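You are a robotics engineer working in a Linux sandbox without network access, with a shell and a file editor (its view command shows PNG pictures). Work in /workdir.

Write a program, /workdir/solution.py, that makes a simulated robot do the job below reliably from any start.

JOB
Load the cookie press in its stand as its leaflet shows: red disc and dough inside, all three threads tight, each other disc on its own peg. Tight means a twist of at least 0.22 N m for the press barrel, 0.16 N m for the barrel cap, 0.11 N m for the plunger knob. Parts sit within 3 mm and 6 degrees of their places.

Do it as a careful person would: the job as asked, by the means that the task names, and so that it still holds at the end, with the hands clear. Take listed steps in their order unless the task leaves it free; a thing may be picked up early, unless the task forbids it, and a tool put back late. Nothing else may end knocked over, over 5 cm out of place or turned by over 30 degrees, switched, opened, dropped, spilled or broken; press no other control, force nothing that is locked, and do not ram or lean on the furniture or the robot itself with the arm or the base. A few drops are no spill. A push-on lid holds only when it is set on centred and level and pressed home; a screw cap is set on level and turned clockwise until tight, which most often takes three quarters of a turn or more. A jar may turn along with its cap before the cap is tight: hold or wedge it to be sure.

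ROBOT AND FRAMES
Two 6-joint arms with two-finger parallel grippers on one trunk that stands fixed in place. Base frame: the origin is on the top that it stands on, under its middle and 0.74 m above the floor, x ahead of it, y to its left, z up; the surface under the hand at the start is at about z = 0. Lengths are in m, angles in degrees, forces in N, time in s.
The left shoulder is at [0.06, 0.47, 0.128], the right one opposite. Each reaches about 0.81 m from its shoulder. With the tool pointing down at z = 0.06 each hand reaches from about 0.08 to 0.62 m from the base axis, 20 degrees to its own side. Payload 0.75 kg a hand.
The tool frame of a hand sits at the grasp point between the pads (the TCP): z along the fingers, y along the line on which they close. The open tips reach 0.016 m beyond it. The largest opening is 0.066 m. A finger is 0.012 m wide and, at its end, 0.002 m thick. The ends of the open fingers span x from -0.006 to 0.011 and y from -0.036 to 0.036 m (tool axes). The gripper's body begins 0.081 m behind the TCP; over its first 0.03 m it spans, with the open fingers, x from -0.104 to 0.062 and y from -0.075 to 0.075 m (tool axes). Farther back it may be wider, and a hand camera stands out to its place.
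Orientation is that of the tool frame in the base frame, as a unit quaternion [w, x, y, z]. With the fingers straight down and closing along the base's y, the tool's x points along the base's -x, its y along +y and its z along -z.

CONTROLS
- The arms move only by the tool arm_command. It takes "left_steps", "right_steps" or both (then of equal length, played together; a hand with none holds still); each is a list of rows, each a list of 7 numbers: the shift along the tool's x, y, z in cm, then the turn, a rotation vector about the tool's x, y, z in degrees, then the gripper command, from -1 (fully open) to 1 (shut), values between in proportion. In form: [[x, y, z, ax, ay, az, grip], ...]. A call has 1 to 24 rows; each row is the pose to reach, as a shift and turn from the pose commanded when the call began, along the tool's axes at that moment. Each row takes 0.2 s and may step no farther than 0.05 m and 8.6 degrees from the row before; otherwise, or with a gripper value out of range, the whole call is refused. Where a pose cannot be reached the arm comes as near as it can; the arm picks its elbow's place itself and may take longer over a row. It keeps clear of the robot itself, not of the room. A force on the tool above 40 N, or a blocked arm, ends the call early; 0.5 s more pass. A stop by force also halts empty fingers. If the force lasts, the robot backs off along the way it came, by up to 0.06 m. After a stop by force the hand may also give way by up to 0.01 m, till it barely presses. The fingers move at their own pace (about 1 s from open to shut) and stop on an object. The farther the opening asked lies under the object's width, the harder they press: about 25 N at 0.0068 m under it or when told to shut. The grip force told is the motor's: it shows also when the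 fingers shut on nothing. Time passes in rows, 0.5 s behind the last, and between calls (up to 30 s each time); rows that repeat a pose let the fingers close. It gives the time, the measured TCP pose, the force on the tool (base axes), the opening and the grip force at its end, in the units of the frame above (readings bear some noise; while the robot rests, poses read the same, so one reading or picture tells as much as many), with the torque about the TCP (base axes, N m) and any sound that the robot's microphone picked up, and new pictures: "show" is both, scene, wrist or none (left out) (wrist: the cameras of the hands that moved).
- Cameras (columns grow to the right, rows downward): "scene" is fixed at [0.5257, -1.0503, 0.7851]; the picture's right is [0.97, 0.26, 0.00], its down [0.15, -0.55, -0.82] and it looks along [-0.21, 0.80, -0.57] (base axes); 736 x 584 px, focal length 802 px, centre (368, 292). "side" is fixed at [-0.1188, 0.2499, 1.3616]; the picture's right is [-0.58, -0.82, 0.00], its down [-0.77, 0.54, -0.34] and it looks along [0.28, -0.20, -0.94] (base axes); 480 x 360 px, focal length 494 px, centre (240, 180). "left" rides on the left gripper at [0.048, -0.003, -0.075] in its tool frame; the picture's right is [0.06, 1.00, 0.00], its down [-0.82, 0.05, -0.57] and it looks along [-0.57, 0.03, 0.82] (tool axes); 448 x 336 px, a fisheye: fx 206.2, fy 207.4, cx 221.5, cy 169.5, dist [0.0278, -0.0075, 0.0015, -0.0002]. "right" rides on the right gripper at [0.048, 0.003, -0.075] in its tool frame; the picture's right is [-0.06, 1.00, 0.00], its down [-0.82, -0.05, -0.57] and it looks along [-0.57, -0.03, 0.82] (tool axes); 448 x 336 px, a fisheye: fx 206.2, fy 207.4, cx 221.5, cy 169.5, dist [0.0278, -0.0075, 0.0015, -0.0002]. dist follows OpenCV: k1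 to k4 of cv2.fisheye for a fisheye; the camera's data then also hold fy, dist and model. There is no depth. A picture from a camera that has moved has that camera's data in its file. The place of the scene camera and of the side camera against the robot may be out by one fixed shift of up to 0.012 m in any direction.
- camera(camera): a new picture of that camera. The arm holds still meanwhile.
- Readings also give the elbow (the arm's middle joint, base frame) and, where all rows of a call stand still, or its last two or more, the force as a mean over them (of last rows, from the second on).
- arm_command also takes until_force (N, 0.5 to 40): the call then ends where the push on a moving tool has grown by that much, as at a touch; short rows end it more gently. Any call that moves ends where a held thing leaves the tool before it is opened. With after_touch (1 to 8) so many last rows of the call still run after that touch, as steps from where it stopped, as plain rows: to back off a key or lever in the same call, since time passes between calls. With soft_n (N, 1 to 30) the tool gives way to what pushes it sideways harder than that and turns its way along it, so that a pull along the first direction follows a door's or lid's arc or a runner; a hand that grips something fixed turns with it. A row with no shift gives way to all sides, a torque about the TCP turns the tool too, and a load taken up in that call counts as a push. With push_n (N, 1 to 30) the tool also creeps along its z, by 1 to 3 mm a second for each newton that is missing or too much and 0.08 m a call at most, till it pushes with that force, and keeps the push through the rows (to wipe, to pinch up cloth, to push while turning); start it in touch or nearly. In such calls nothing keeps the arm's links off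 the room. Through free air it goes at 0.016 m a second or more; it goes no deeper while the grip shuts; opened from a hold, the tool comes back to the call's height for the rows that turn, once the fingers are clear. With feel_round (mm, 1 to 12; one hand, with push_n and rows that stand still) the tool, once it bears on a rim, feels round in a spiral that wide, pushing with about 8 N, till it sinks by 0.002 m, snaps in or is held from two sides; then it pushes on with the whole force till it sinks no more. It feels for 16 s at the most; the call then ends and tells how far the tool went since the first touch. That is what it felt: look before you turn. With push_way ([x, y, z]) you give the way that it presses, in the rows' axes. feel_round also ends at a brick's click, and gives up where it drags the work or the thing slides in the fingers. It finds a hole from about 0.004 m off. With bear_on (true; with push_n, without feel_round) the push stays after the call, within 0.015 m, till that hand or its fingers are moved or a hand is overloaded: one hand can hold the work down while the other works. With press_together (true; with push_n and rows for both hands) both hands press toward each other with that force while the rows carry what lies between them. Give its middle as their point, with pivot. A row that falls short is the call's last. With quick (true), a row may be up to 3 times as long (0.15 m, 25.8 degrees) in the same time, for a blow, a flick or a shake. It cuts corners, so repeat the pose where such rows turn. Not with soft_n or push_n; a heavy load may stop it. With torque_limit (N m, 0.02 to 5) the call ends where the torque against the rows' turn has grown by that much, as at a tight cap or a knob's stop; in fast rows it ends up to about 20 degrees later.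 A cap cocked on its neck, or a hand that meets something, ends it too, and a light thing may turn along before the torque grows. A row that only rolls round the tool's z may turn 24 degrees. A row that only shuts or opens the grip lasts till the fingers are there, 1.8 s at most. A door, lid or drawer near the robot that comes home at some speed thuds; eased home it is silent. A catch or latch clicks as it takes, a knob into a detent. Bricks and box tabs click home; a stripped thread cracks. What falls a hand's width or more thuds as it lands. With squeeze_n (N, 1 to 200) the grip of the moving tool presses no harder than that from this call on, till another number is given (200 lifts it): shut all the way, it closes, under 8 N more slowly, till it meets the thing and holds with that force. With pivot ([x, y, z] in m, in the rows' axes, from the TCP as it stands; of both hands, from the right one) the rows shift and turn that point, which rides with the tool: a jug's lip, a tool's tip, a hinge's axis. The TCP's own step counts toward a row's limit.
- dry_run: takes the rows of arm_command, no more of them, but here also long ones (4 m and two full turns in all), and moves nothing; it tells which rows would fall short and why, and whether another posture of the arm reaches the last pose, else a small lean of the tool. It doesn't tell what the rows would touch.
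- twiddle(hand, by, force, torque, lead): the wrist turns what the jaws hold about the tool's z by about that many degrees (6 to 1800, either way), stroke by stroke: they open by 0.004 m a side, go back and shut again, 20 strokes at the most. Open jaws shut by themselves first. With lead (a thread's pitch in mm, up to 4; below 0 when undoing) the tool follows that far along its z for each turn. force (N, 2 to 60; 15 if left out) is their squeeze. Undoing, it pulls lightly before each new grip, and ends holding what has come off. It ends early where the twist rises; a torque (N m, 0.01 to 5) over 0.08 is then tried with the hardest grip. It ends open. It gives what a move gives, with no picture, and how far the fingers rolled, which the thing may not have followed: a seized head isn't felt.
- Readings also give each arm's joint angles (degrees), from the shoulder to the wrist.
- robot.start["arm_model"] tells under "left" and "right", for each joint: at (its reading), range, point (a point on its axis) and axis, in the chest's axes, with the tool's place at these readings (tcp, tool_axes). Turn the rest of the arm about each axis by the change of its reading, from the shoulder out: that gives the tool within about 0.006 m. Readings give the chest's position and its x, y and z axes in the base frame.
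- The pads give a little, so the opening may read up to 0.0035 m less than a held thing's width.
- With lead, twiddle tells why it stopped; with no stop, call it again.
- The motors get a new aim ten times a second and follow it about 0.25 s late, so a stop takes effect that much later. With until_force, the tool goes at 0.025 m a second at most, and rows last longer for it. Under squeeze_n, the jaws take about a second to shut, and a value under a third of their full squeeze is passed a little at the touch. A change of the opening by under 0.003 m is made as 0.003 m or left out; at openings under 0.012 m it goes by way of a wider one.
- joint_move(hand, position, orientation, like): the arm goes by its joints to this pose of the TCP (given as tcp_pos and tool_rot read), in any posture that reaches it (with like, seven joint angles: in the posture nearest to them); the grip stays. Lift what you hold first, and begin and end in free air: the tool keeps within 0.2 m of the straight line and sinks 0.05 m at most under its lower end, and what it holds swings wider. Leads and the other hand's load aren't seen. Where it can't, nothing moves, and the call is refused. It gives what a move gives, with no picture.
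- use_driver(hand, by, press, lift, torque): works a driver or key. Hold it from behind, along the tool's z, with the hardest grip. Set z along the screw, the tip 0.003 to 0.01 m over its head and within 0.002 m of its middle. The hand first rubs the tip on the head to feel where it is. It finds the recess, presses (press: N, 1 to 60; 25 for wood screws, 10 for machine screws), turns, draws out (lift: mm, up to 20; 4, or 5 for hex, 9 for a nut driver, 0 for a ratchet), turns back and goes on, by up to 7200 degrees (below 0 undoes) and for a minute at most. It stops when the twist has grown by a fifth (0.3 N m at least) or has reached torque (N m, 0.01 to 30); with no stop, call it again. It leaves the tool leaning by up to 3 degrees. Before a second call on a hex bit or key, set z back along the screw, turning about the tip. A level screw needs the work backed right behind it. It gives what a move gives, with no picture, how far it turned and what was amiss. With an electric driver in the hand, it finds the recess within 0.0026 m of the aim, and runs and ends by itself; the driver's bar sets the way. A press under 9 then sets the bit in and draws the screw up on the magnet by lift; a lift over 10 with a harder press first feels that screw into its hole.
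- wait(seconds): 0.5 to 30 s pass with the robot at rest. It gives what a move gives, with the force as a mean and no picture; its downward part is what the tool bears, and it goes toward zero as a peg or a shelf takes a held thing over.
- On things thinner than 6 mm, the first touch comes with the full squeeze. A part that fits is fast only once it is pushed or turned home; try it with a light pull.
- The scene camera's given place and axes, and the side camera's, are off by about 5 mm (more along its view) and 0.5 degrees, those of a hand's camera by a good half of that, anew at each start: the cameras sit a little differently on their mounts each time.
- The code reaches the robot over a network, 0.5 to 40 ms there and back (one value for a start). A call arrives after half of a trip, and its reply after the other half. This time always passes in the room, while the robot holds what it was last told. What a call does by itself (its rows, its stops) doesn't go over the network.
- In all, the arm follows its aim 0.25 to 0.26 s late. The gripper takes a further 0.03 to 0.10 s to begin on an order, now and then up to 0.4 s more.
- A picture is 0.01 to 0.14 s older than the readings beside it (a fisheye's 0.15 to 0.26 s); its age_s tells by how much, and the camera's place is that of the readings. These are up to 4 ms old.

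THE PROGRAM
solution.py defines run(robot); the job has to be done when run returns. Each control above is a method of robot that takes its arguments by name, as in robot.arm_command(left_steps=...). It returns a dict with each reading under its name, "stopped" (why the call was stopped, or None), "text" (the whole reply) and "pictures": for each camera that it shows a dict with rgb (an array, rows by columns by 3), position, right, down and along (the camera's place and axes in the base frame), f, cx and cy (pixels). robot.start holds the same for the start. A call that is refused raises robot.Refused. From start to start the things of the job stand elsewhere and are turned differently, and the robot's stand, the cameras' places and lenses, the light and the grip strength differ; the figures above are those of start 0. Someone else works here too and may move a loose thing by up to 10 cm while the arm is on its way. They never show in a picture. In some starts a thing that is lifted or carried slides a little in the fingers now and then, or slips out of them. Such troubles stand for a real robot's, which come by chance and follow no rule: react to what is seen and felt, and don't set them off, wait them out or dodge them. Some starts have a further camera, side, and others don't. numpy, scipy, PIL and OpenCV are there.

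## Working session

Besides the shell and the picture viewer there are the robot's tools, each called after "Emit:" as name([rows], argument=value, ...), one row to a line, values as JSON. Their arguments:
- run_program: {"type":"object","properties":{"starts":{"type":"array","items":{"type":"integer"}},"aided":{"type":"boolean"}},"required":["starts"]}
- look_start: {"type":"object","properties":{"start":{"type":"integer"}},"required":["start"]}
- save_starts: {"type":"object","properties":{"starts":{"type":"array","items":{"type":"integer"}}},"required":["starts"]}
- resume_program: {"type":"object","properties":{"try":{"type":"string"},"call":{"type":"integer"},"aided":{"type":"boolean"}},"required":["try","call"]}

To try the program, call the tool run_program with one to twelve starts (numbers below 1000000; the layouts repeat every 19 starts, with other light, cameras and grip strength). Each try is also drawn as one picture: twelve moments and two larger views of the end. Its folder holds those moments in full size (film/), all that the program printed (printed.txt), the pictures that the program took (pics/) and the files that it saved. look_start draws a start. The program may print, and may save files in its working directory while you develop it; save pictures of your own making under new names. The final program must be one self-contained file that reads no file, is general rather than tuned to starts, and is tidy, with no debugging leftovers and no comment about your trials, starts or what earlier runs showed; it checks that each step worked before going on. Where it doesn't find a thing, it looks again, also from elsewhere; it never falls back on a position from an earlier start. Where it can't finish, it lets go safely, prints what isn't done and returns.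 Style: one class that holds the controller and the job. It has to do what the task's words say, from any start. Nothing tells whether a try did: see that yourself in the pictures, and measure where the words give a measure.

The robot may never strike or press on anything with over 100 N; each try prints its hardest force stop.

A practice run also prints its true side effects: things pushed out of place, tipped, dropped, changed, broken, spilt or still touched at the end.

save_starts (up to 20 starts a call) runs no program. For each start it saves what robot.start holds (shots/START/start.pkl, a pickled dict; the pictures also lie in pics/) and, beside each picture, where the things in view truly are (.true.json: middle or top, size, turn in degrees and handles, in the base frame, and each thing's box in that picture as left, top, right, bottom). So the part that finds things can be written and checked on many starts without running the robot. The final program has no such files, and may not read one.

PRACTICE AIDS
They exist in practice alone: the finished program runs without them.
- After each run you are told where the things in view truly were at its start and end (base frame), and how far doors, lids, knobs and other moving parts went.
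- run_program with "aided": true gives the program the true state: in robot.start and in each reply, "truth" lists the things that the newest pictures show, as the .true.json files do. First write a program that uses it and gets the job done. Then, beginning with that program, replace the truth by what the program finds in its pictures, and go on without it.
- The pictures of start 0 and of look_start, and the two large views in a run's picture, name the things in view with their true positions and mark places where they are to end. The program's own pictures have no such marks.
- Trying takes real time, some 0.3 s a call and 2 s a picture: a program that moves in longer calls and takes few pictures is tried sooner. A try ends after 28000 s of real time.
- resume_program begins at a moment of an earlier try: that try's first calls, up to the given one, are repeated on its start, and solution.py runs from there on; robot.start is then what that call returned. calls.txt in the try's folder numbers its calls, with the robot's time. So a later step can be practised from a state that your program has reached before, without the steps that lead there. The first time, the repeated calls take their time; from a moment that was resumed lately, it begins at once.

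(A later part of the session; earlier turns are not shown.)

```bash
cd /workdir; cat src/d_see.py src/d_see2.py src/e_hands.py
```

```text
    # ------------------------------------------------------------ seeing

    def look(self, arm):
        """A picture from a hand's camera, taken at rest."""
        self.note(self.robot.wait(seconds=0.5))
        picture = self.robot.camera(camera=arm.name)["pictures"][arm.name]
        axes = Rotation.from_matrix(np.c_[picture["right"], picture["down"], picture["along"]]).as_matrix()
        view = SimpleNamespace(
            arm=arm, read=arm.read, rgb=picture["rgb"], margin=3 if arm.calibrated else 9,
            seat=inverse(self.forward(arm, arm.read)) @ pose(picture["position"], axes),
            focal=np.array([picture["f"], picture["fy"]]), centre=np.array([picture["cx"], picture["cy"]]),
            lens=np.r_[picture["dist"][::-1], 1.0])
        view.pose = self.camera_pose(view, arm.offsets, arm.mount)
        view.tool = self.tool(arm)
        view.free = open_pixels(view, view.tool, arm.gap)
        view.rgb = balanced(view.rgb, view.free)
        arm.view = view
        return view

    def camera_pose(self, view, offsets, mount):
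        return self.forward(view.arm, view.read + offsets) @ view.seat @ nudge(mount)

    def viewpoint(self, arm, target, axes, distance, sight=(-0.27, 0, 0.96)):
        """A clear posture with these tool axes that has a point along `sight` from the camera, or None."""
        q = self.solve(arm, pose(target - axes @ (CAMERA + distance * np.array(sight)), axes))
        return q if q is not None and abs(q[4]) > 15 * DEG and self.clearance(arm, [q])[0] > 0.025 else None

    def overlook(self, arm, target, distances, pitches=(0, 15, 30, 45, -20), yaw=None):
        """A picture of a point, taken past the fingers and past what they hold."""
        yaw = self.bearing(arm, target) if yaw is None else yaw
        sights = [(-0.1, 0.56, 0.82), (-0.1, -0.56, 0.82)] if arm.held else [(-0.27, 0, 0.96)]
        for aside, pitch, distance, sight in product((0, 30, -30, 60, -60), pitches, distances, sights):
            q = self.viewpoint(arm, target, pointing(yaw + aside * DEG, pitch * DEG), distance, sight)
            if q is not None:
                self.travel(arm, q)
                arm.view = self.without(self.look(arm), [arm.held] if arm.held else [])
                return arm.view
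        raise Trouble(f"the {arm.name} camera has no view of {target.round(2)}")

    def without(self, view, names):
        for name in names:
            view = hide(view, apply(self.places[name], hull_points(name)))
        return view

    def bearing(self, arm, point):
        return heading(point[:2] - arm.shoulder[:2])

    def sight_stand(self, view, guess=None):
        """The stand's pose as one picture shows it, or None."""
        if guess is None:
            guess = stand_guess(view)
            guesses, reaches = [guess, guess @ on_table(0, 0, np.pi)], (14, 10, 6, 4, 2.5, 2.5)
        else:
            guesses, reaches = [guess], (10, 6, 4, 2.5, 2.5)
        fits = [fit([view], stand_shape, each, [0.02] * 3 + [0.08] * 3, reaches) for each in guesses]
        best = best_supported(fits)
        return best if best.support > 85 and best.share > 0.72 else None

    def adjust(self, sightings):
        """Fit joint offsets, camera mounts and the stand's place to its sightings; returns how far each is off."""
        stand = self.stand
        spread = np.r_[np.tile(np.r_[np.array([1, 1, 1.5, 3, 3, 3]) * DEG, 0.002, 0.002, 0.003, [0.4 * DEG] * 3], 2), 1, 1, 1]

        def errors(x):
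            frame = on_table(*x[24:26]) @ stand @ on_table(0, 0, x[26])
            rows = []
            for view, seen, weight in sightings:
                own = x[:12] if view.arm is self.arms[0] else x[12:24]
                measured = self.camera_pose(view, own[:6], own[6:]) @ seen
                error = weight @ np.r_[frame[:3, 3] - measured[:3, 3], as_nudge(frame @ inverse(measured))[3:]]
                rows.append(error / (1 + error @ error / 30) ** 0.25)
            return np.r_[np.concatenate(rows), x / spread]

        start = np.r_[np.concatenate([np.r_[arm.offsets, arm.mount] for arm in self.arms]), 0, 0, 0]
        result = least_squares(errors, start, x_scale=np.minimum(spread, 0.01), max_nfev=12)
        for arm, own in zip(self.arms, result.x[:24].reshape(2, 12)):
            arm.offsets, arm.mount = own[:6], own[6:]
        self.stand = on_table(*result.x[24:26]) @ stand @ on_table(0, 0, result.x[26])
        return np.array([length((self.camera_pose(view, view.arm.offsets, view.arm.mount) @ seen - self.stand)[:2, 3])
                         for view, seen, _ in sightings])

    def record(self, view, sighting):
        """What `adjust` needs of a sighting: the stand in the camera's frame and the weight of that."""
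        floor = np.diag([0.00015] * 3 + [0.05 * DEG] * 3) ** 2
        spread = np.linalg.inv(sighting.information + np.eye(6)) + floor
        return view, inverse(view.pose) @ sighting.pose, np.linalg.cholesky(np.linalg.inv(spread)).T

    def find_stand(self, arm):
        """Look over the table from one place after another till the stand shows whole."""
        targets = [np.array([x, y * arm.side, 0]) for x, y in ((0.27, 0), (0.25, 0.12), (0.35, 0), (0.17, 0), (0.3, -0.1), (0.3, 0.25))]
        if self.stand is not None:
            targets.insert(0, self.stand[:3, 3])
        for target in targets:
            for _ in range(2):
                postures = [self.viewpoint(arm, target, pointing(self.bearing(arm, target), pitch * DEG), distance)
                            for pitch in (0, 10, 20, 30) for distance in (0.3, 0.26, 0.34)]
                postures = [q for q in postures if q is not None]
                if not postures:
                    break
                self.travel(arm, postures[0])
                view = self.look(arm)
                sighting = self.sight_stand(view)
                if sighting:
                    return view, sighting
                target = stand_guess(view)[:3, 3]
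        raise Trouble("the stand is not to be seen")

    def show_stand(self, arm, sightings):
        """Show a hand's camera the stand from many sides; False if the stand has moved meanwhile."""
        for spin, pitch, lean in ((0, 10, 25), (60, 30, 10), (115, 5, 0), (60, 0, -15), (0, 40, 0), (0, -8, 0),
                                  (-60, 0, 15), (-115, 5, 0), (-60, 30, -10), (0, 10, -25)):
            target = apply(self.stand, STAND_TOP * UP)
            postures = [self.viewpoint(arm, target, turn_z(self.bearing(arm, target)) @ turn((lean * DEG, 0, 0))
                                       @ pointing(0, (pitch + more) * DEG) @ turn_z(spin * DEG), distance)
                        for more in (0, 8, 16, 24) for distance in (0.23, 0.26, 0.3)]
            postures = [q for q in postures if q is not None]
            if postures:
                self.travel(arm, postures[0])
                view = self.look(arm)
                sighting = self.sight_stand(view, self.stand) or self.sight_stand(view)
                if sighting:
                    sightings.append(self.record(view, sighting))
                    if self.adjust(sightings).max() > 0.012:
                        return False
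        return sum(view.arm is arm for view, _, _ in sightings) > 5

    def calibrate(self):
        """Learn how the readings are off. The first arm also looks last, to be sure that the stand kept still."""
        for _ in range(5):
            sightings = []
            for turn_number, arm in enumerate(self.arms + self.arms[:1]):
                self.park(self.other(arm))
                view, sighting = self.find_stand(arm)
                if not sightings:
                    self.stand = on_table(*sighting.pose[:2, 3], heading(sighting.pose[:, 0]))
                sightings.append(self.record(view, sighting))
                misfits = self.adjust(sightings)
                if turn_number == 2 and misfits[-1] < 0.002 and np.sort(misfits)[-3] < 0.002:
                    return
                if turn_number == 2 or not self.show_stand(arm, sightings):
                    break
                arm.calibrated = True
        raise Trouble("the arms could not be calibrated")

    # ------------------------------------------------------------ finding and measuring things

    def survey(self, shift=0.0):
        """Look over the whole table and find the leaflet and every loose part."""
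        views = []
        for arm in self.arms:
            self.park(self.other(arm))
            for x, y in ((0.56, 0), (0.5, 0.1), (0.5, 0.3), (0.3, 0.3), (0.3, 0.1), (0.1, 0.1), (0.1, 0.28)):
                with suppress(Trouble):
                    target = np.array([x + shift, (y + shift) * arm.side, 0])
                    views.append(self.overlook(arm, target, (0.32, 0.36), (0, 10, 20, 30, 40, 50, -20, -30)))
        if self.leaflet is None:
            guesses = likely_poses(views, leaflet_shape, pose(), np.arange(-14, 15, 2) * DEG, LEAFLET_AREA, 0.004)
            fits = [fit(views, leaflet_shape, guess, (0.01, 0.02, 1e-4, 1e-4, 1e-4, 0.05)) for _, guess in guesses]
            self.leaflet = best_supported(fits).pose
        loose = [name for name in PARTS if name not in self.placed and all(arm.held != name for arm in self.arms)]
        missing = [name for name in loose if not self.spot(views, name)]
        discs = [frame[:2, 3] for name, frame in self.places.items() if name != "dough" and self.on_tray(frame)]
        if len(discs) > 1:
            self.rails = np.linalg.svd(discs - np.mean(discs, axis=0))[2][0]
        return missing

    def spot(self, views, name, bounds=TABLE):
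        """Search pictures for a loose part and note its place; False if it isn't there."""
        across, up = np.meshgrid(np.linspace(-1, 1, 9), np.linspace(0, 1, 7))
        sheet = np.stack([up * LEAFLET_DEPTH, across * LEAFLET_HALF_WIDTH, up * LEAFLET_HEIGHT], axis=-1).reshape(-1, 3)
        views = [self.without(hide(view, apply(self.leaflet, sheet)), self.placed) for view in views]
        shape, best, place = part_shape(name), 0.65, None
        for rank, (rest, yaws) in enumerate(resting_poses(name)):
            for score, guess in likely_poses(views, shape, rest, yaws, bounds, count=8):
                centre = middle(name, guess)
                rim = circle(0.028, min(centre[2], 0.015), None, centre=centre[:2], count=12).points
                showing = [view for view in views if sample(view.free, project(view, rim)[None]).mean() > 0.8]
                fits = [fit([view], shape, guess, AFAR, (4, 2.5, 2.5), pose(centre))
                        for view in sorted(showing, key=lambda view: length(view.pose[:3, 3] - centre))[:3]]
                if fits:
                    scatter = length(np.std([each.pose[:3, 3] for each in fits], axis=0))
                    merit = np.mean([each.share for each in fits]) + 0.3 * score - 15 * scatter - 0.05 * rank
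                    if merit > best:
                        best, place = merit, best_supported(fits).pose
        if place is None:
            return False
        if name == "barrel" and name in self.tight:
            place = max(place, place @ END_FOR_END, key=lambda end: max(tint(view, "red", end, 0.015) for view in views))
        elif name == "barrel" and place[:3, 2] @ self.places.get(name, place)[:3, 2] < 0:
            place = place @ END_FOR_END
        self.places[name] = place
        self.lost.discard(name)
        return True

    def search(self, arm, name):
        """Find a part that isn't where it was: first near there, then all over the table."""
        with suppress(Trouble, KeyError):
            centre = middle(name, self.places[name]) * (1, 1, 0)
            views = [self.look(arm), self.overlook(arm, centre, (0.3, 0.26, 0.34))]
            if self.spot(views, name, centre[:2] + [[-0.16], [0.16]]):
                return
        if all(name in self.survey(shift) for shift in (0.0, 0.05, -0.05)):
            raise Trouble(f"the {name} part is not to be seen")

    def fit_part(self, view, name, doubt):
        return best_supported(fit([view], part_shape(name), self.places[name], doubt, reaches)
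                              for reaches in ((5, 2.5, 2.5), (14, 8, 4, 2.5, 2.5)))

    def sight(self, view, name, doubt):
        """A part's pose as a picture shows it, or None if it isn't near its place."""
        seen = self.fit_part(view, name, doubt)
        return seen.pose if shows(name, seen) else None

    def sight_held(self, arm):
        """Measure how the held part sits between the pads, where it may have slid or turned."""
        view = self.look(arm)
        shape = held_dough_shape(arm.grasp[1, :3], arm.gap) if arm.held == "dough" else part_shape(arm.held)
        pads, grasp = view.tool @ pose(PAD), pose(-PAD) @ arm.grasp
        fits = [fit([view], shape, pads @ grasp, GRIPPED, (6, 3, 2.5), pads)]
        if fits[0].share < 0.85:
            slides = 0.005 * np.array([(0, 0, 0), (1, 0, 0), (-1, 0, 0), (0, 0, 1), (0, 0, -1), (0, 0, 2)])
            fits += [fit([view], shape, pads @ pose(slide, turn_y(angle * DEG)) @ grasp, GRIPPED, (8, 4, 2.5), pads)
                     for slide, angle in product(slides, (0, -12, 12, -24, 24))]
        changes = [as_nudge(inverse(pads) @ each.pose @ inverse(grasp)) for each in fits]
        best = fits[np.argmax([each.share - 8 * length(x[:3]) - 0.25 * length(x[3:]) for each, x in zip(fits, changes)])]
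        if shows(arm.held, best):
            arm.grasp, self.places[arm.held] = inverse(view.tool) @ best.pose, best.pose

    def sight_rod(self, arm):
        """Measure the plunger's rod across the line of sight of the last picture, and return its place."""
        view, frame = self.without(arm.view, [arm.held]), self.places["plunger"]
        pivot = on_table(*frame[:2, 3], heading(frame[:3, 3] - view.pose[:3, 3]))
        seen = fit([view], rod_shape, frame, (1e-4, 0.003, 1e-4, 1e-4, 1e-4, 1e-4), (9, 5, 2.5, 2.5), pivot)
        if seen.support > 3:
            self.places["plunger"] = seen.pose
        return self.places["plunger"][:3, 3].copy()

    def fit_stand(self, view):
        view, level = self.without(view, self.placed), on_table(*self.stand[:2, 3], heading(self.stand[:, 0]))
        return best_supported(fit([view], stand_shape, level, STANDING, reaches) for reaches in ((3, 2.5, 2.5), (8, 4, 2.5, 2.5)))

    def stand_has_moved(self, arm):
        """Whether the last picture, taken past a held part, shows that the stand isn't at its place."""
        seen = self.fit_stand(self.without(arm.view, [arm.held]))
        return seen.visible > 20 and (seen.share < 0.4 or length((seen.pose - self.stand)[:2, 3]) > 0.008)

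    def track_stand(self, view):
        """Update the place of the stand and of all that is on it; False if it isn't near its place."""
        seen = self.fit_stand(view)
        if seen.share < 0.65 or seen.support < 15:
            return False
        self.move_stand(seen.pose)
        return True

    def move_stand(self, frame):
        stand = on_table(*frame[:2, 3], heading(frame[:, 0]), frame[2, 3])
        for name in self.placed:
            self.places[name] = stand @ inverse(self.stand) @ self.places[name]
        self.stand = stand

    def search_stand(self, arm):
        """Look from farther off for a stand that has been moved, with all that is on it."""
        before = self.stand
        for shift in 0.08 * np.array([(0, 0, 0), (1, 0, 0), (-1, 0, 0), (0, 1, 0), (0, -1, 0)]):
            with suppress(Trouble):
                view = self.overlook(arm, before[:3, 3] + shift, (0.33, 0.3, 0.27), (0, 10, 20, 30, 40))
                guess, best, found = stand_guess(view), 0.65, before
                for each in (guess, guess @ on_table(0, 0, np.pi)):
                    self.move_stand(each)
                    seen = self.fit_stand(view)
                    merit = seen.share + 0.05 * each[:3, 0] @ before[:3, 0]
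                    if seen.support > 35 and merit > best:
                        best, found = merit, seen.pose
                self.move_stand(found)
                if found is not before:
                    return
        raise Trouble("the stand is not to be seen")

    def view_stand(self, arm, point, pitches, yaw=None):
        """A close picture of a point of the stand's frame, wherever the stand may have got to."""
        for distance in (0.17, 0.2, 0.23):
            view = self.overlook(arm, apply(self.stand, point), distance + np.array([0, 0.03, 0.07, 0.11]), pitches, yaw)
            if self.track_stand(view):
                return view
            self.search_stand(arm)
        raise Trouble("the stand does not keep its place")

    def sight_placed(self, view, name):
        """Measure a part that is in the stand, and return the middle of its top."""
        seen = self.sight(view, name, SEATED)
        if seen is None:
            raise Trouble(f"the {name} part is not in its place")
        self.places[name][:2, 3] = apply(seen, PARTS[name].height * UP)[:2]
        return self.places[name][:2, 3].copy()

    def is_seated(self, arm, name):
        """Look whether a part sits in its place, in doubt from a second side. If it lies near it instead, that is noted."""
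        part = PARTS[name]
        seat = THREADS[name].seat if name in self.tight else part.seat
        point = np.array([*PEGS.get(name, (WELL_X, 0)), seat + part.height / 2])
        for aside in (0, 50 * DEG * arm.side):
            view = self.view_stand(arm, point, (30, 15, 45, 0), self.bearing(arm, apply(self.stand, point)) + aside)
            self.places[name] = self.home(name, seat)
            if self.shows_seated(view, name):
                return True
        return False

    def shows_seated(self, view, name):
        """The red disc may still hang aslant: the barrel's rim presses it down, or else cannot reach its own seat."""
        frame = self.places[name]
        if name == "red":
            return tint(view, "red", shifted(frame, PARTS[name].height * UP), 0.019) > 0.5
        if name == "dough":
            return tint(view, "red", frame, 0.019) < 0.16 and tint(view, "wood", shifted(frame, PARTS[name].height * UP), 0.01) > 0.15
        upright, cocked = (self.fit_part(view, name, doubt) for doubt in (UPRIGHT, COCKED))
        if name == "barrel":
            cocked = best_supported([cocked, *leaning_barrels(view, frame)])
        seen = upright if upright.support > 0.85 * cocked.support else cocked
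        if not shows(name, seen):
            return False
        error = (seen.pose - frame)[:3, 3]
        play = 0.0035 if name in ("ring", "barrel") else 0.006
        lowest = -0.0025 if name == "barrel" and name not in self.tight else -0.0045
        highest = 0.0025 if name in self.tight else 0.0045
        if length(error[:2]) < play and lowest < error[2] < highest and tilt(seen.pose) < 5 * DEG:
            return True
        self.places[name] = seen.pose
        return False

    # ------------------------------------------------------------ choosing grasps

    def stance(self, arm, frame, grasp, rise, ignore, gap=OPENING):
        """The best tool pose for holding a part at `frame`, with a free way up by `rise`, and its cost.

        On the drainer, fingers that close along its rails would land on them.
        """
        rails = self.rails * (abs(frame[2, 3] - DRAINER_TOP) < 0.003)
        best = SimpleNamespace(cost=np.inf)
        for spin in np.arange(0, 360, 15) * DEG:
            tool = frame @ on_table(0, 0, spin) @ inverse(grasp)
            path = [self.solve(arm, shifted(tool, z * UP)) for z in (0, rise / 2, rise)]
            if abs(tool[2, 1]) > 0.2 or any(q is None for q in path):
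                continue
            q = np.array(path)
            cost = (0.8 * np.abs(q[:, 3]).max() + 0.25 * np.abs(q[:, 5]).max() + 6 * max(abs(rails @ tool[:2, 1]) - 0.55, 0)
                    + 6 * max(25 * DEG - np.abs(q[:, 4]).min(), 0) + 2 * max(30 * DEG - q[:, 2].min(), 0))
            if cost < best.cost and np.ptp(q, axis=0).max() < 50 * DEG:
                room = self.clearance(arm, path, ignore, gap, landing=True).min()
                cost += 150 * max(0.015 - room, 0) if room > 0.001 else np.inf
                if cost < best.cost:
                    best = SimpleNamespace(cost=cost, tool=tool, spin=spin, q=path[0], room=room)
        return best
```

```bash
cd /workdir; cat src/e_hands2.py
```

```text
    def home(self, name, z):
        """A part's upright pose over its place, with its foot at the height `z`."""
        receiver = PARTS[name].receiver
        if receiver == "stand":
            return self.stand @ on_table(*PEGS.get(name, (WELL_X, 0)), z=z)
        return on_table(*self.places[receiver][:2, 3], z=z + self.stand[2, 3])

    @staticmethod
    def clear_height(name):
        """The height at which a part's foot is well clear of all that it goes into or over."""
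        return PARTS["knob" if name == "cap" else name].rim + 0.025

    def home_stance(self, arm, name, grasp, ignore=()):
        part = PARTS[name]
        rise = self.clear_height(name) - part.release
        beneath = [name] if name in PEGS else [name, *self.placed]
        return self.stance(arm, self.home(name, part.release), grasp, rise, [*beneath, *ignore], part.opening)

    def choose_grasp(self, name, frame, homeward=True):
        """The arm and grasp that best take a part from `frame` and, if `homeward`, bring it to its place."""
        part = PARTS[name]
        leans = {"barrel": (75, 65, -75), "knob": (30, 20, 40)}.get(name, (0, 15, 30, 45, -20, 58))
        frames = [frame, frame @ END_FOR_END] if name == "barrel" and not self.barrel_end_known else [frame]
        ignore = [name, "arm", *self.placed] if self.on_stand(frame) else [name, "arm"]
        best = SimpleNamespace(cost=np.inf)
        for arm, (rank, lean), frame in product(self.arms, enumerate(leans), frames):
            grasp = grasp_frame(part.grip, lean * DEG)
            pick = self.stance(arm, frame, grasp, self.headroom(name, frame) + 0.035, ignore)
            cost = 0.4 * rank + pick.cost
            if cost < best.cost and homeward:
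                cost += self.home_stance(arm, name, grasp, ["arm"]).cost
            if cost < best.cost:
                best = SimpleNamespace(cost=cost, arm=arm, grasp=grasp, frame=frame, tool=pick.tool)
        return best

    @staticmethod
    def on_tray(frame):
        return bool(0.002 < frame[2, 3] < 0.016)

    def on_stand(self, frame):
        return (np.abs(apply(inverse(self.stand), frame[:3, 3])[:2]) < STAND_HALF).all()

    @staticmethod
    def headroom(name, frame):
        """How far over its grasp the fingertips are clear of a part."""
        part = PARTS[name]
        return (part.radius if tilt(frame) > 45 * DEG else part.height - part.grip) + 0.012

    # ------------------------------------------------------------ taking and putting

    def retarget(self, view, name, tool):
        """A grasp's tool pose, moved to where a picture shows the part; None if it doesn't show it."""
        seen = self.sight(view, name, NEAR)
        if seen is None:
            return None
        tool, self.places[name] = seen @ inverse(self.places[name]) @ tool, seen
        return tool

    def close_in(self, arm, name, tool, low):
        """Come down to `low` over a grasp, following the part by eye. Returns the grasp's tool pose, or None.

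        A level hand doesn't see what is under it, so it looks at an upright barrel beforehand.
        """
        heights = low + 0.035, low
        if name == "barrel" and tilt(self.places[name]) < 45 * DEG:
            view = self.overlook(arm, middle(name, self.places[name]), (0.17, 0.2, 0.24), (30, 15, 45, 0))
            if (tool := self.retarget(view, name, tool)) is None:
                return None
            heights = ()
        self.travel(arm, self.solve(arm, shifted(tool, (low + 0.035) * UP)))
        for height in heights:
            for _ in range(4):
                self.settle(arm, shifted(tool, height * UP), 0.0015)
                before, tool = tool, self.retarget(self.look(arm), name, tool)
                if tool is None:
                    return None
                if length((tool - before)[:3, 3]) < 0.004:
                    break
        return tool

    def take(self, name):
        """Pick a part up, if possible in a grasp that can bring it to its place. Returns the arm."""
        for _ in range(5):
            plan = self.choose_grasp(name, self.places[name])
            if np.isinf(plan.cost):
                plan = self.choose_grasp(name, self.places[name], homeward=False)
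            if np.isinf(plan.cost):
                raise Trouble(f"no hand can get at the {name} part")
            arm, self.places[name] = plan.arm, plan.frame
            if self.on_tray(plan.frame):
                self.trays.append(plan.frame[:3, 3])
            low = self.headroom(name, plan.frame)
            self.park(self.other(arm))
            self.set_fingers(arm, OPENING)
            tool = self.close_in(arm, name, plan.tool, low)
            if tool is not None and self.grasp(arm, name, tool, low):
                return arm
            if self.on_stand(plan.frame):
                self.lose(name)
                break
            self.search(arm, name)
        raise Trouble(f"the {name} part could not be picked up")

    def grasp(self, arm, name, tool, low):
        """Go down round a part, shut the fingers and lift; False if they don't hold it."""
        part = PARTS[name]
        self.settle(arm, shifted(tool, low * UP))
        if self.sink(arm, tool) < 0.004:
            self.set_fingers(arm, 0, DOUGH_SQUEEZE if name == "dough" else 200)
            if abs(arm.gap - part.width + 0.001) < 0.004:
                arm.held, arm.grasp = name, inverse(self.tool(arm)) @ self.places[name]
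                arm.grasp[1, 3] -= apply(arm.grasp, part.grip * UP)[1]
            else:
                self.set_fingers(arm, OPENING)
        self.glide(arm, shifted(tool, (low + 0.035) * UP), 0.01, free=False)
        return arm.held is not None

    def release(self, arm):
        """Let go and rise. Fingers that cannot open are wedged in something, and close a little so as not to lift it."""
        name, arm.held = arm.held, None
        self.set_fingers(arm, PARTS[name].opening)
        if arm.gap < PARTS[name].opening - 0.005:
            self.set_fingers(arm, arm.gap - 0.004, DOUGH_SQUEEZE)
        self.lift(arm, self.headroom(name, self.places[name]) + (0.045 if name == "cap" else 0.015))

    def free_spots(self, name):
        """Points of the table with room for a part, the nearest to the well first."""
        spots = table_grid(0.03, 0, np.array([[0.1, -0.3], [0.52, 0.4]])).reshape(-1, 3)
        rooms = [length(np.maximum(np.abs(apply(inverse(self.stand), spots)[:, :2]) - STAND_HALF, 0)),
                 -apply(inverse(self.leaflet), spots)[:, 0], length(spots) - 0.06]
        rooms += [length((spots - arm.shoulder)[:, :2]) - 0.12 for arm in self.arms]
        trays = self.trays + [frame[:3, 3] for frame in self.places.values() if self.on_tray(frame)]
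        rooms += [length((spots - tray)[:, :2]) - 0.06 for tray in trays]
        rooms += [length((spots - middle(other, frame))[:, :2]) - self.extent(other)
                  for other, frame in self.places.items() if other != name]
        spots = spots[np.min(rooms, axis=0) > self.extent(name) + 0.025]
        return spots[np.argsort(length(spots - self.home("ring", 0)[:3, 3]))]

    @staticmethod
    def extent(name):
        part = PARTS[name]
        return np.hypot(part.radius, part.height / 2) if name == "barrel" else part.radius

    def set_down(self, arm):
        """Put the held part on a free spot of the table from which a hand can bring it to its place."""
        name, arm.held = arm.held, None
        rest, yaws = (resting_poses(name)[0][0], np.arange(0, 360, 45) * DEG) if name == "barrel" else (pose(), (0,))
        rise, best, tool = self.headroom(name, rest) + 0.035, np.inf, None
        for rank, spot in enumerate(self.free_spots(name)[::2]):
            for yaw in yaws:
                frame = on_table(*spot[:2], yaw) @ rest
                stance = self.stance(arm, frame, arm.grasp, rise, [name, "arm"])
                if stance.cost < best and (cost := stance.cost + min(self.choose_grasp(name, frame).cost, 50)) < best:
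                    best, tool = cost, stance.tool
            if best < 2 + 0.3 * rank:
                break
        arm.held = name
        if tool is None:
            raise Trouble(f"there is no room to put the {name} part down")
        self.travel(arm, self.solve(arm, shifted(tool, rise * UP)))
        self.settle(arm, shifted(tool, 0.01 * UP), 0.003)
        self.sink(arm, shifted(tool, -0.001 * UP), 0.003)
        self.release(arm)
        self.places[name] = tool @ arm.grasp

    def lift(self, arm, rise):
        q = self.joints(arm)
        path = self.straight(arm, q, shifted(self.tool(arm), rise * UP), 0.01)
        self.follow(arm, path or [self.raised(arm, q, z) for z in np.linspace(0, rise, 6)[1:]], free=False)

    def carrying(self, arm, frame, yaw):
        """The tool's pose that has the held part upright at `frame`, with the hand's heading `yaw`."""
        tool = pose(frame[:3, 3]) @ inverse(arm.grasp)
        return about(frame[:3, 3], (yaw + np.pi / 2 - heading(tool[:3, 1])) * UP) @ tool

    def ease(self, arm, tool, depth):
        """Enter a close fit edge first: dip one edge past the rim, slide till it bears, and come upright.

        `tool` has the held part upright with its foot at the rim. The barrel goes in with its far edge first.
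        """
        name, foot = arm.held, apply(tool, arm.grasp[:3, 3])
        (lean, back, dip), outward = EASING[name], -1 if name == "cap" else 1
        keys = [(lean, -back, 0.004), (lean, -back, -0.7 * dip), (lean, 0.0015, -dip),
                (0, 0.0015, -min(dip, depth)), (0, 0.0005, -depth)]
        keys = np.vstack([keys[:1]] + [np.linspace(a, b, 5)[1:] for a, b in zip(keys, keys[1:])])
        options = []
        for share, way in product((1, 0.65), np.cross(tool[:3, 1], UP) * [[1], [-1]]):
            poses = [shifted(about(foot + PARTS[name].radius * way, share * angle * np.cross(UP, way)) @ tool,
                             outward * slide * way + z * UP) for angle, slide, z in keys]
            path = [self.solve(arm, each, self.joints(arm), bend=0.5 * LEAST_BEND) for each in poses]
            if all(q is not None for q in path):
                room = self.clearance(arm, path[8:9], [name, *self.placed], landing=True)[0]
                leading = way @ tool[:3, 2] if name == "barrel" else 0
                options.append((min(room, 0.02) + 0.01 * path[0][2] + 0.1 * (share + leading), poses, path))
        if not options:
            return self.sink(arm, shifted(tool, -depth * UP), 0.002)
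        _, poses, path = max(options, key=lambda option: option[0])
        self.settle(arm, poses[0], 0.001, point=arm.grasp[:3, 3])
        self.follow(arm, path[1:], free=False)
        return self.sink(arm, poses[-1], 0.002)

    def sight_ring(self, arm):
        """Measure the ring past the held red disc in the last picture. Returns how far the disc is beside its axis."""
        with suppress(Trouble):
            self.sight_placed(self.without(arm.view, ["red"]), "ring")
        return length((self.places["red"] - self.places["ring"])[:2, 3])

    def centre_disc(self, arm, yaw):
        """Bring the red disc into the middle of the ring's mouth by eye; False if it stays aside.

        The fingers don't fit into the ring beside it, so it has to sink the rest of the way without touching the rim.
        """
        self.sight_ring(arm)
        for attempt in range(6):
            tool = self.carrying(arm, self.home("red", PARTS["red"].rim - 0.002), yaw)
            self.settle(arm, shifted(tool, 0.006 * UP), 0.0005, point=arm.grasp[:3, 3])
            self.glide(arm, tool, 0.002, free=False)
            self.sight_held(arm)
            if self.sight_ring(arm) < 0.0008 + 0.0001 * attempt:
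                return True
        return False

    def enter(self, arm, yaw, offset, rim, floor, wary):
        """Lower the held part from over `rim` toward `floor`. Returns the height at which its foot then shows.

        If `wary`, it first makes sure that the stand is still there.
        """
        name = arm.held
        self.settle(arm, self.carrying(arm, self.home(name, rim + 0.012), yaw), 0.004)
        self.sight_held(arm)
        if wary and self.stand_has_moved(arm):
            return np.inf
        if name == "red":
            return self.foot(name) if self.centre_disc(arm, yaw) else np.inf
        if name == "knob":
            self.sight_rod(arm)
        tool = shifted(self.carrying(arm, self.home(name, rim), yaw), offset)
        if name in EASING and rim <= PARTS[name].rim:
            self.ease(arm, tool, rim - floor)
        else:
            self.settle(arm, shifted(tool, 0.005 * UP), point=arm.grasp[:3, 3])
            self.sink(arm, shifted(tool, (floor - rim) * UP), 0.002)
        self.sight_held(arm)
        return self.foot(name)

    def foot(self, name):
        """The height of a part's foot over the table under the stand."""
        return self.places[name][2, 3] - self.stand[2, 3]

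    def barrel_has_caught(self, arm):
        """Only one end of the barrel is caught by the ring's thread; the other hand's camera sees how deep it is."""
        watcher = self.other(arm)
        view = self.view_stand(watcher, np.array([WELL_X, 0, 0.06]), (30, 15, 45, 0))
        self.park(watcher)
        past = hide(view, apply(shifted(self.places["barrel"], 0.012 * UP), hull_points("barrel")))
        aside = length(self.sight_placed(past, "ring") - self.places["barrel"][:2, 3])
        caught, sunk, rim = PARTS["barrel"].seat, THREADS["barrel"].seat, PARTS["barrel"].rim
        seen = best_supported(fit([view], part_shape("barrel"), self.home("barrel", z), (4e-4, 4e-4, 0.004, 0.03, 0.03, 1e-4), (2.5, 2.5))
                              for z in (caught, sunk, rim))
        foot = seen.pose[2, 3] - self.stand[2, 3]
        if aside > 0.008 or foot > rim - 0.002 or not shows("barrel", seen):
            raise Trouble("the barrel is not in the ring")
        return foot > (caught + 2 * sunk) / 3

    def knob_has_caught(self, arm):
        """Raised and moved from side to side, a knob that has caught its thread takes the rod along."""
        tool, rod = self.tool(arm), []
        for aside in (0, 0.004, -0.004, 0):
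            self.glide(arm, shifted(tool, 0.016 * UP + aside * tool[:3, 1]), 0.004, free=False)
            if aside:
                self.look(arm)
                rod.append(self.sight_rod(arm))
        caught = length(rod[0] - rod[1]) > 0.0012
        if caught:
            self.places["plunger"][:3, 3] = np.mean(rod, axis=0)
            self.sink(arm, tool, 0.004)
        return caught

    def insert(self, arm):
        """Bring the held part to its place and let it go."""
        name, yaw, stand = arm.held, None, None
        part = PARTS[name]
        floor = THREADS[name].seat - 0.003 if name == "barrel" else max(part.release - 0.001, part.rim - 0.012)
        step = 0.0012 if name == "knob" else 0.0015
        # A tight barrel brings the ring along, which meets the well's edge that much later.
        late = part.seat - THREADS[name].seat if name in self.tight else 0
        for ahead, aside in ((0, 0), (0, 0), (1, 0), (-1, 0), (0, 1), (0, -1), (2, 0), (-2, 0), (1, 1), (-1, -1), (1, -1), (-1, 1)):
            if yaw is None:
                self.sight_held(arm)
                yaw = self.aim_at_home(arm)
                above = self.carrying(arm, self.home(name, self.clear_height(name)), yaw)
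                self.travel(arm, self.solve(arm, above, bend=0.5 * LEAST_BEND))
            wary, stand = stand is None or length((self.stand - stand)[:2, 3]) > 0.005, self.stand
            offset = turn_z(yaw) @ (ahead, aside, 0) * step
            foot = self.enter(arm, yaw, offset, ROD_ENTRY, ROD_ENTRY - 0.016, wary) if name == "cap" else 0
            if foot < ROD_ENTRY - 0.012:
                foot = self.enter(arm, yaw, offset, part.rim - late, floor, wary)
            if foot < part.inside - late and (name != "knob" or self.knob_has_caught(arm)):
                break
            self.lift(arm, self.clear_height(name) - self.places[name][2, 3])
            if np.isinf(foot) or name != "knob":
                yaw = None
        else:
            raise Trouble(f"the {name} part does not go into its place")
        if name == "barrel" and name not in self.tight:
            caught, self.barrel_end_known = self.barrel_has_caught(arm), True
            if not caught:
                self.lift(arm, 0.04)
                arm.grasp = arm.grasp @ END_FOR_END
                raise Trouble("the barrel's thread did not catch, so its other end goes down")
        self.sink(arm, shifted(self.tool(arm), min(self.home(name, part.release)[2, 3] - self.places[name][2, 3], 0) * UP))
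        self.release(arm)

    def aim_at_home(self, arm):
        """Measure what is to receive the held part, and return the heading that the hand is to have there."""
        name = arm.held
        part = PARTS[name]
        stance = self.home_stance(arm, name, arm.grasp)
        if not np.isinf(stance.cost):
            point = np.array([*PEGS.get(name, (WELL_X, 0)), min(part.rim, 0.12)])
            view = self.view_stand(arm, point, (0, 15, 30, 45), heading(stance.tool[:3, 1]) - np.pi / 2)
            if name == "knob":
                self.places["plunger"][:2, 3] = self.sight_placed(view, "cap")
                self.sight_rod(arm)
            elif name == "barrel":
                # A ring that has left the well hangs on the barrel's thread, and goes back with it.
                self.places["ring"] = self.home("ring", PARTS["ring"].seat)
                if name not in self.tight:
                    with suppress(Trouble):
                        self.sight_placed(view, "ring")
            elif part.receiver != "stand":
                self.sight_placed(view, part.receiver)
            stance = self.home_stance(arm, name, arm.grasp)
        if np.isinf(stance.cost):
            raise Trouble(f"the {arm.name} hand cannot bring the {name} part to its place")
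        return heading(stance.tool[:3, 1]) - np.pi / 2
```

```bash
cd /workdir; cat src/f_screw.py src/g_job.py src/z_run.py
```

```text
    # ------------------------------------------------------------ screwing

    def sweeps(self, arm, name):
        """For a hand that turns a part: each lean with its postures in clockwise order, None where there is none."""
        frame = pose(self.places[name][:3, 3])
        for lean in np.array([0, 12, 22, 35]) * DEG:
            grasp = grasp_frame(THREADS[name].grip, lean, TURNING_PAD)
            spins = self.bearing(arm, frame[:3, 3]) + np.arange(160, -161, -10) * DEG
            tools = [frame @ on_table(0, 0, spin) @ inverse(grasp) for spin in spins]
            postures = [self.solve(arm, tool) if self.solve(arm, shifted(tool, 0.045 * UP)) is not None else None for tool in tools]
            postures = [q if q is not None and abs(q[4]) > 20 * DEG
                        and self.clearance(arm, [q], ["arm", *self.placed], OPENING)[0] > 0.01 else None for q in postures]
            yield lean, postures

    def holds(self, arm, name):
        """The ways in which a hand can come in from the side and hold a thread's base."""
        thread = THREADS[name]
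        frame = on_table(*self.places[name][:2, 3])
        for lean, aside, climb in product(thread.leans, np.arange(-75, 76, 15) * DEG, (0.01, 0.035)):
            yaw = self.bearing(arm, frame[:3, 3]) + aside
            tool = frame @ on_table(0, 0, yaw + np.pi * (lean < 0)) @ inverse(grasp_frame(thread.height, lean * DEG, thread.pad))
            back = turn_z(yaw) @ (-0.06, 0, climb)
            path = [self.solve(arm, shifted(tool, share * back)) for share in (0, 0.5, 1)]
            if all(q is not None for q in path) and np.ptp(path, axis=0).max() < 45 * DEG:
                room = self.clearance(arm, path, ["arm", thread.base, "red", "dough"], PARTS[thread.base].opening, True).min()
                cost = 0.5 * abs(path[0][3]) + 6 * max(20 * DEG - abs(path[0][4]), 0) + 150 * max(0.012 - room, 0) + 20 * climb
                if room > 0.001:
                    yield SimpleNamespace(arm=arm, tool=tool, back=back, q=path[0], cost=cost)

    def choose_screwing(self, name):
        """The holding hand's way in, and the turning hand's first posture and stroke beside it."""
        best = SimpleNamespace(cost=np.inf)
        for arm in self.arms:
            holds = list(self.holds(self.other(arm), name))
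            for lean, postures in self.sweeps(arm, name):
                spheres = [None if q is None else self.spheres(arm, q, OPENING) for q in postures]
                for hold in holds:
                    others = self.spheres(hold.arm, hold.q, PARTS[THREADS[name].base].opening)
                    first = None
                    for k, own in enumerate(spheres):
                        if own is None or (length(own[:, None, :3] - others[:, :3]) - own[:, 3:] - others[:, 3]).min() < 0.01:
                            first = None
                        elif first is None or np.abs(postures[k] - postures[k - 1]).max() > 25 * DEG:
                            first = k
                        elif k - first > 4 and (cost := hold.cost + 4 * lean + 25 / (k - first)) < best.cost:
                            best = SimpleNamespace(cost=cost, arm=arm, hold=hold, q=postures[first], stroke=(k - first) * 10 * DEG)
        if np.isinf(best.cost):
            raise Trouble(f"the hands cannot get at the {name} part together")
        return best

    def screwed(self, arm, name, tool, angle, near, push=0.0):
        """The posture that has followed a part's thread from `tool` by `angle` and aims lower by `push`, or None."""
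        thread = THREADS[name]
        depth = (PARTS[name].seat - thread.seat) / thread.turns * angle / (2 * np.pi) + 0.002 + push
        goal = shifted(about(apply(tool, (0, 0, TURNING_PAD[2])), -angle * UP) @ tool, -depth * UP)
        q = self.solve(arm, goal, near, bend=0.5 * LEAST_BEND)
        return q if q is not None and np.abs(q - near).max() < 25 * DEG else None

    def run_down(self, arm, name, tool, angle):
        """Turn briskly. Returns whether a twist stopped the hand."""
        path = [self.joints(arm)]
        for turned in np.linspace(0, angle, 2 + int(angle / (7 * DEG)))[1:]:
            if (q := self.screwed(arm, name, tool, turned, path[-1])) is None:
                break
            path.append(q)
        return "torque" in (self.follow(arm, path[1:], free=False, torque_limit=RUNNING_TORQUE) or "")

    def wind_up(self, arm, name, tool, angle, pushing):
        """Turn on step by step. Returns whether the wrist has felt the twist that is wanted.

        A stop on torque is of no use here: the hand runs past it and comes back, which loosens the thread.
        """
        thread = THREADS[name]
        twists, push = [0] * thread.readings, 0.0
        for turned in np.linspace(0, angle, 2 + int(angle / (4 * DEG)))[1:]:
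            if pushing and self.reply[arm.name + "_wrist_force"][2] < KNOB_PUSH:
                push += 0.0013
            if (q := self.screwed(arm, name, tool, turned, self.joints(arm), push)) is None:
                break
            self.follow(arm, [q], free=False)
            twists.append(self.reply[arm.name + "_wrist_torque"][2])
            if not pushing and np.mean(twists[-thread.readings:]) > thread.torque:
                return True
        if pushing:
            self.press(arm, -0.8 * push)
        return False

    def stroke(self, arm, holder, name, tool, angle, manner):
        """Grip a part and turn it clockwise: "run" it down briskly, "wind" it up, or "push" on it while winding.

        Returns whether the twist ended the stroke.
        """
        base = THREADS[name].base
        if self.sink(arm, tool) > 0.004:
            raise Trouble(f"the fingers do not get round the {name} part")
        self.set_fingers(arm, 0)
        before = self.tool(arm)
        self.press(arm, 0.002)
        self.set_fingers(holder, 0)
        for hand, part in ((arm, name), (holder, base)):
            if abs(hand.gap - PARTS[part].width + 0.001) > 0.004:
                raise Trouble(f"the {hand.name} hand does not hold the {part} part")
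        if manner == "run":
            ended = self.run_down(arm, name, before, angle)
        else:
            ended = self.wind_up(arm, name, before, angle, manner == "push")
        turned = (heading(before[:3, 1]) - heading(self.tool(arm)[:3, 1]) + 10 * DEG) % (2 * np.pi) - 10 * DEG
        self.turns[name] += turned / (2 * np.pi)
        self.set_fingers(holder, PARTS[base].opening)
        self.set_fingers(arm, OPENING)
        return ended

    def trim_height(self, arm, goal):
        """Aim a resting hand higher or lower if it is off a pose's height; its joints creep as their friction gives."""
        if abs(high := self.miss(arm, goal)[2]) > 0.0025:
            self.press(arm, np.clip(high, -0.004, 0.004))

    def reach_in(self, hold):
        """Bring the holding hand in from the side. A level move says little of the joints' friction, so its height is set last."""
        for share in (0.7, 0):
            goal = shifted(hold.tool, share * hold.back)
            self.settle(hold.arm, goal, back=0.2 * hold.back)
            for _ in range(6):
                self.trim_height(hold.arm, goal)

    def screw(self, name):
        """Bring one hand in to hold a thread's base while the other turns the part tight."""
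        thread, mark = THREADS[name], "barrel" if name == "barrel" else "cap"
        plan = self.choose_screwing(name)
        arm, hold, holder = plan.arm, plan.hold, plan.hold.arm
        self.park(arm)
        self.set_fingers(arm, OPENING)
        self.set_fingers(holder, PARTS[thread.base].opening)
        planned = self.places[name][:3, 3].copy()
        view = self.view_stand(holder, np.array([WELL_X, 0, thread.height]), (30, 15, 45, 0))
        shift = np.r_[self.sight_placed(view, mark) - planned[:2], 0]
        if length(shift) > 0.008:
            raise Trouble(f"the {mark} part has moved")
        hold.tool = shifted(hold.tool, shift)
        self.travel(holder, self.solve(holder, shifted(hold.tool, hold.back)))
        try:
            self.reach_in(hold)
            grasp = inverse(self.forward(arm, plan.q)) @ pose(planned)
            twisted = self.turn_tight(arm, hold, name, mark, plan.q, grasp, plan.stroke)
        finally:
            self.set_fingers(holder, PARTS[thread.base].opening)
            self.set_fingers(arm, OPENING)
            self.lift(arm, 0.03)
            self.glide(holder, shifted(hold.tool, hold.back), 0.01, free=False)
        self.places[name] = self.home(name, thread.seat)
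        self.tight.append(name)
        self.withdraw()
        self.check_thread(arm, name, twisted)

    def check_thread(self, arm, name, twisted):
        """Look how far a part has gone down its thread: it may need more turns, or not have caught at all."""
        thread = THREADS[name]
        travel = PARTS[name].seat - thread.seat
        high = 0.0 if self.is_seated(arm, name) else self.foot(name) - thread.seat
        if twisted and high < 0.0025:
            return
        self.tight.remove(name)
        if 0.0025 <= high < travel - 0.0015:
            self.turns[name] = thread.turns * (1 - high / travel)
            raise Trouble(f"the {name} part is not yet down")
        self.placed.remove(name)
        self.turns[name] = 0.0
        raise Trouble(f"the {name} part turns without its thread")

    def turn_tight(self, arm, hold, name, mark, q, grasp, angle):
        """Run a part down its thread stroke by stroke, and wind it up when it is near its seat; False if no twist is felt.

        A twist that comes early may be a passing touch, so it is tried twice more. The plunger's thin
        rod slips in the holding hand before the knob is tight, so the knob gets two more strokes with
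        a growing push: then the dough holds the plunger's head as well.
        """
        thread, part = THREADS[name], PARTS[name]
        low = part.height - thread.grip + 0.012
        self.travel(arm, self.solve(arm, shifted(pose(self.places[name][:3, 3]) @ inverse(grasp), (low + 0.012) * UP), q, bend=0.5 * LEAST_BEND))
        manners = ["run"] * 3 + ["wind"] + ["push"] * 2 * (name == "knob")
        for _ in range(3 + len(manners) + int(max(thread.turns - self.turns[name], 0) * 2 * np.pi / angle)):
            left = (thread.turns - self.turns[name]) * 2 * np.pi
            if left < 30 * DEG:
                manners = [manner for manner in manners if manner != "run"]
            axis = self.sight_placed(self.without(self.look(arm), [name] if name != mark else []), mark)
            foot = np.interp(self.turns[name], (0, thread.turns), (part.seat, thread.seat))
            self.places[name] = on_table(*axis, z=self.stand[2, 3] + foot)
            tool = self.places[name] @ inverse(grasp)
            self.settle(arm, shifted(tool, low * UP), 0.0007 if name == "cap" else 0.0012)
            self.trim_height(hold.arm, hold.tool)
            wanted = left - 12 * DEG if manners[0] == "run" else 100 * DEG
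            if self.stroke(arm, hold.arm, name, tool, min(angle, wanted), manners[0]) or manners[0] == "push":
                del manners[0]
            self.lift(arm, low + 0.012 - self.miss(arm, tool)[2])
            if not manners:
                return True
            self.swing(arm, self.solve(arm, shifted(tool, (low + 0.012) * UP), q, bend=0.5 * LEAST_BEND))
        return False

    # ------------------------------------------------------------ the job

    def nearest_arm(self, frame):
        return min(self.arms, key=lambda arm: length((self.tool(arm) - frame)[:3, 3]))

    def seen_aside(self, name):
        """Whether a part that isn't in its seat was seen close to it."""
        return not np.allclose(self.places[name][:2], self.home(name, 0)[:2])

    def find_again(self, name):
        """Look for a lost part, first in its seat if it was last over the stand. Returns whether it sits there."""
        arm, last = self.nearest_arm(self.places.get(name, self.stand)), self.places.get(name)
        if last is not None and self.on_stand(last):
            if (seated := self.is_seated(arm, name)) or self.seen_aside(name):
                self.lost.discard(name)
                return seated
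            self.places[name] = last
        self.search(arm, name)
        return False

    def put(self, name):
        """Take a part, bring it to its place and see that it sits there."""
        if not ((name in self.lost or name not in self.places) and self.find_again(name)):
            arm = self.take(name)
            self.insert(arm)
            if name == "red" and not self.is_seated(arm, "ring"):
                self.lose(name)
                self.reject("ring")
            if not self.is_seated(arm, name):
                self.reject(name)
        self.placed.append(name)
        if PARTS[name].receiver == "barrel":
            self.review()

    def reject(self, name):
        """A part has to be put in again, and looked for first unless it was seen beside its seat."""
        if name in self.placed:
            self.placed.remove(name)
        if not self.seen_aside(name):
            self.lose(name)
        raise Trouble(f"the {name} part does not sit in its place")

    def withdraw(self):
        """Free both hands and draw them back, the higher one first."""
        for arm in self.arms:
            if arm.held:
                self.set_down(arm)
            self.set_fingers(arm, OPENING)
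        for arm in sorted(self.arms, key=lambda each: -self.tool(each)[2, 3]):
            with suppress(Trouble):
                self.park(arm)

    def review(self):
        """Look whether the open press has been tipped out of its well; then it is put in again, by its barrel."""
        if "barrel" in self.tight and "barrel" in self.placed and "cap" not in self.placed:
            if not self.is_seated(self.nearest_arm(self.stand), "barrel"):
                self.reject("barrel")

    def attempt(self, step):
        """Do a step; after trouble of any kind, withdraw and begin it again."""
        for number in range(1, ATTEMPTS + 1):
            try:
                if number > 1:
                    self.withdraw()
                    self.review()
                return step()
            except Exception as trouble:
                if number == ATTEMPTS:
                    raise
                print(f"Trying again: {trouble}.")

    def steps_left(self):
        """What the leaflet still asks for, in its order."""
        return [(verb, name) for name in PARTS for verb, done in (("put", self.placed), ("screw", self.tight))
                if name not in done and (verb == "put" or name in THREADS)]

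    def advance(self):
        verb, name = self.steps_left()[0]
        (self.put if verb == "put" else self.screw)(name)

    def load_press(self):
        self.attempt(self.calibrate)
        self.attempt(self.survey)
        for _ in range(2 * len(PARTS)):
            if self.steps_left():
                self.attempt(self.advance)

    def work(self):
        """Do the job; whatever comes of it, end with empty hands that are out of the way."""
        try:
            self.load_press()
        except Exception as trouble:
            print(f"Giving up: {trouble}.")
        with suppress(Trouble, self.robot.Refused):
            self.withdraw()
        undone = [f"{verb} the {name} part" for verb, name in self.steps_left()]
        print(f"Not done: {', '.join(undone)}." if undone else "The cookie press is loaded.")


def run(robot):
    CookiePressLoader(robot).work()
```

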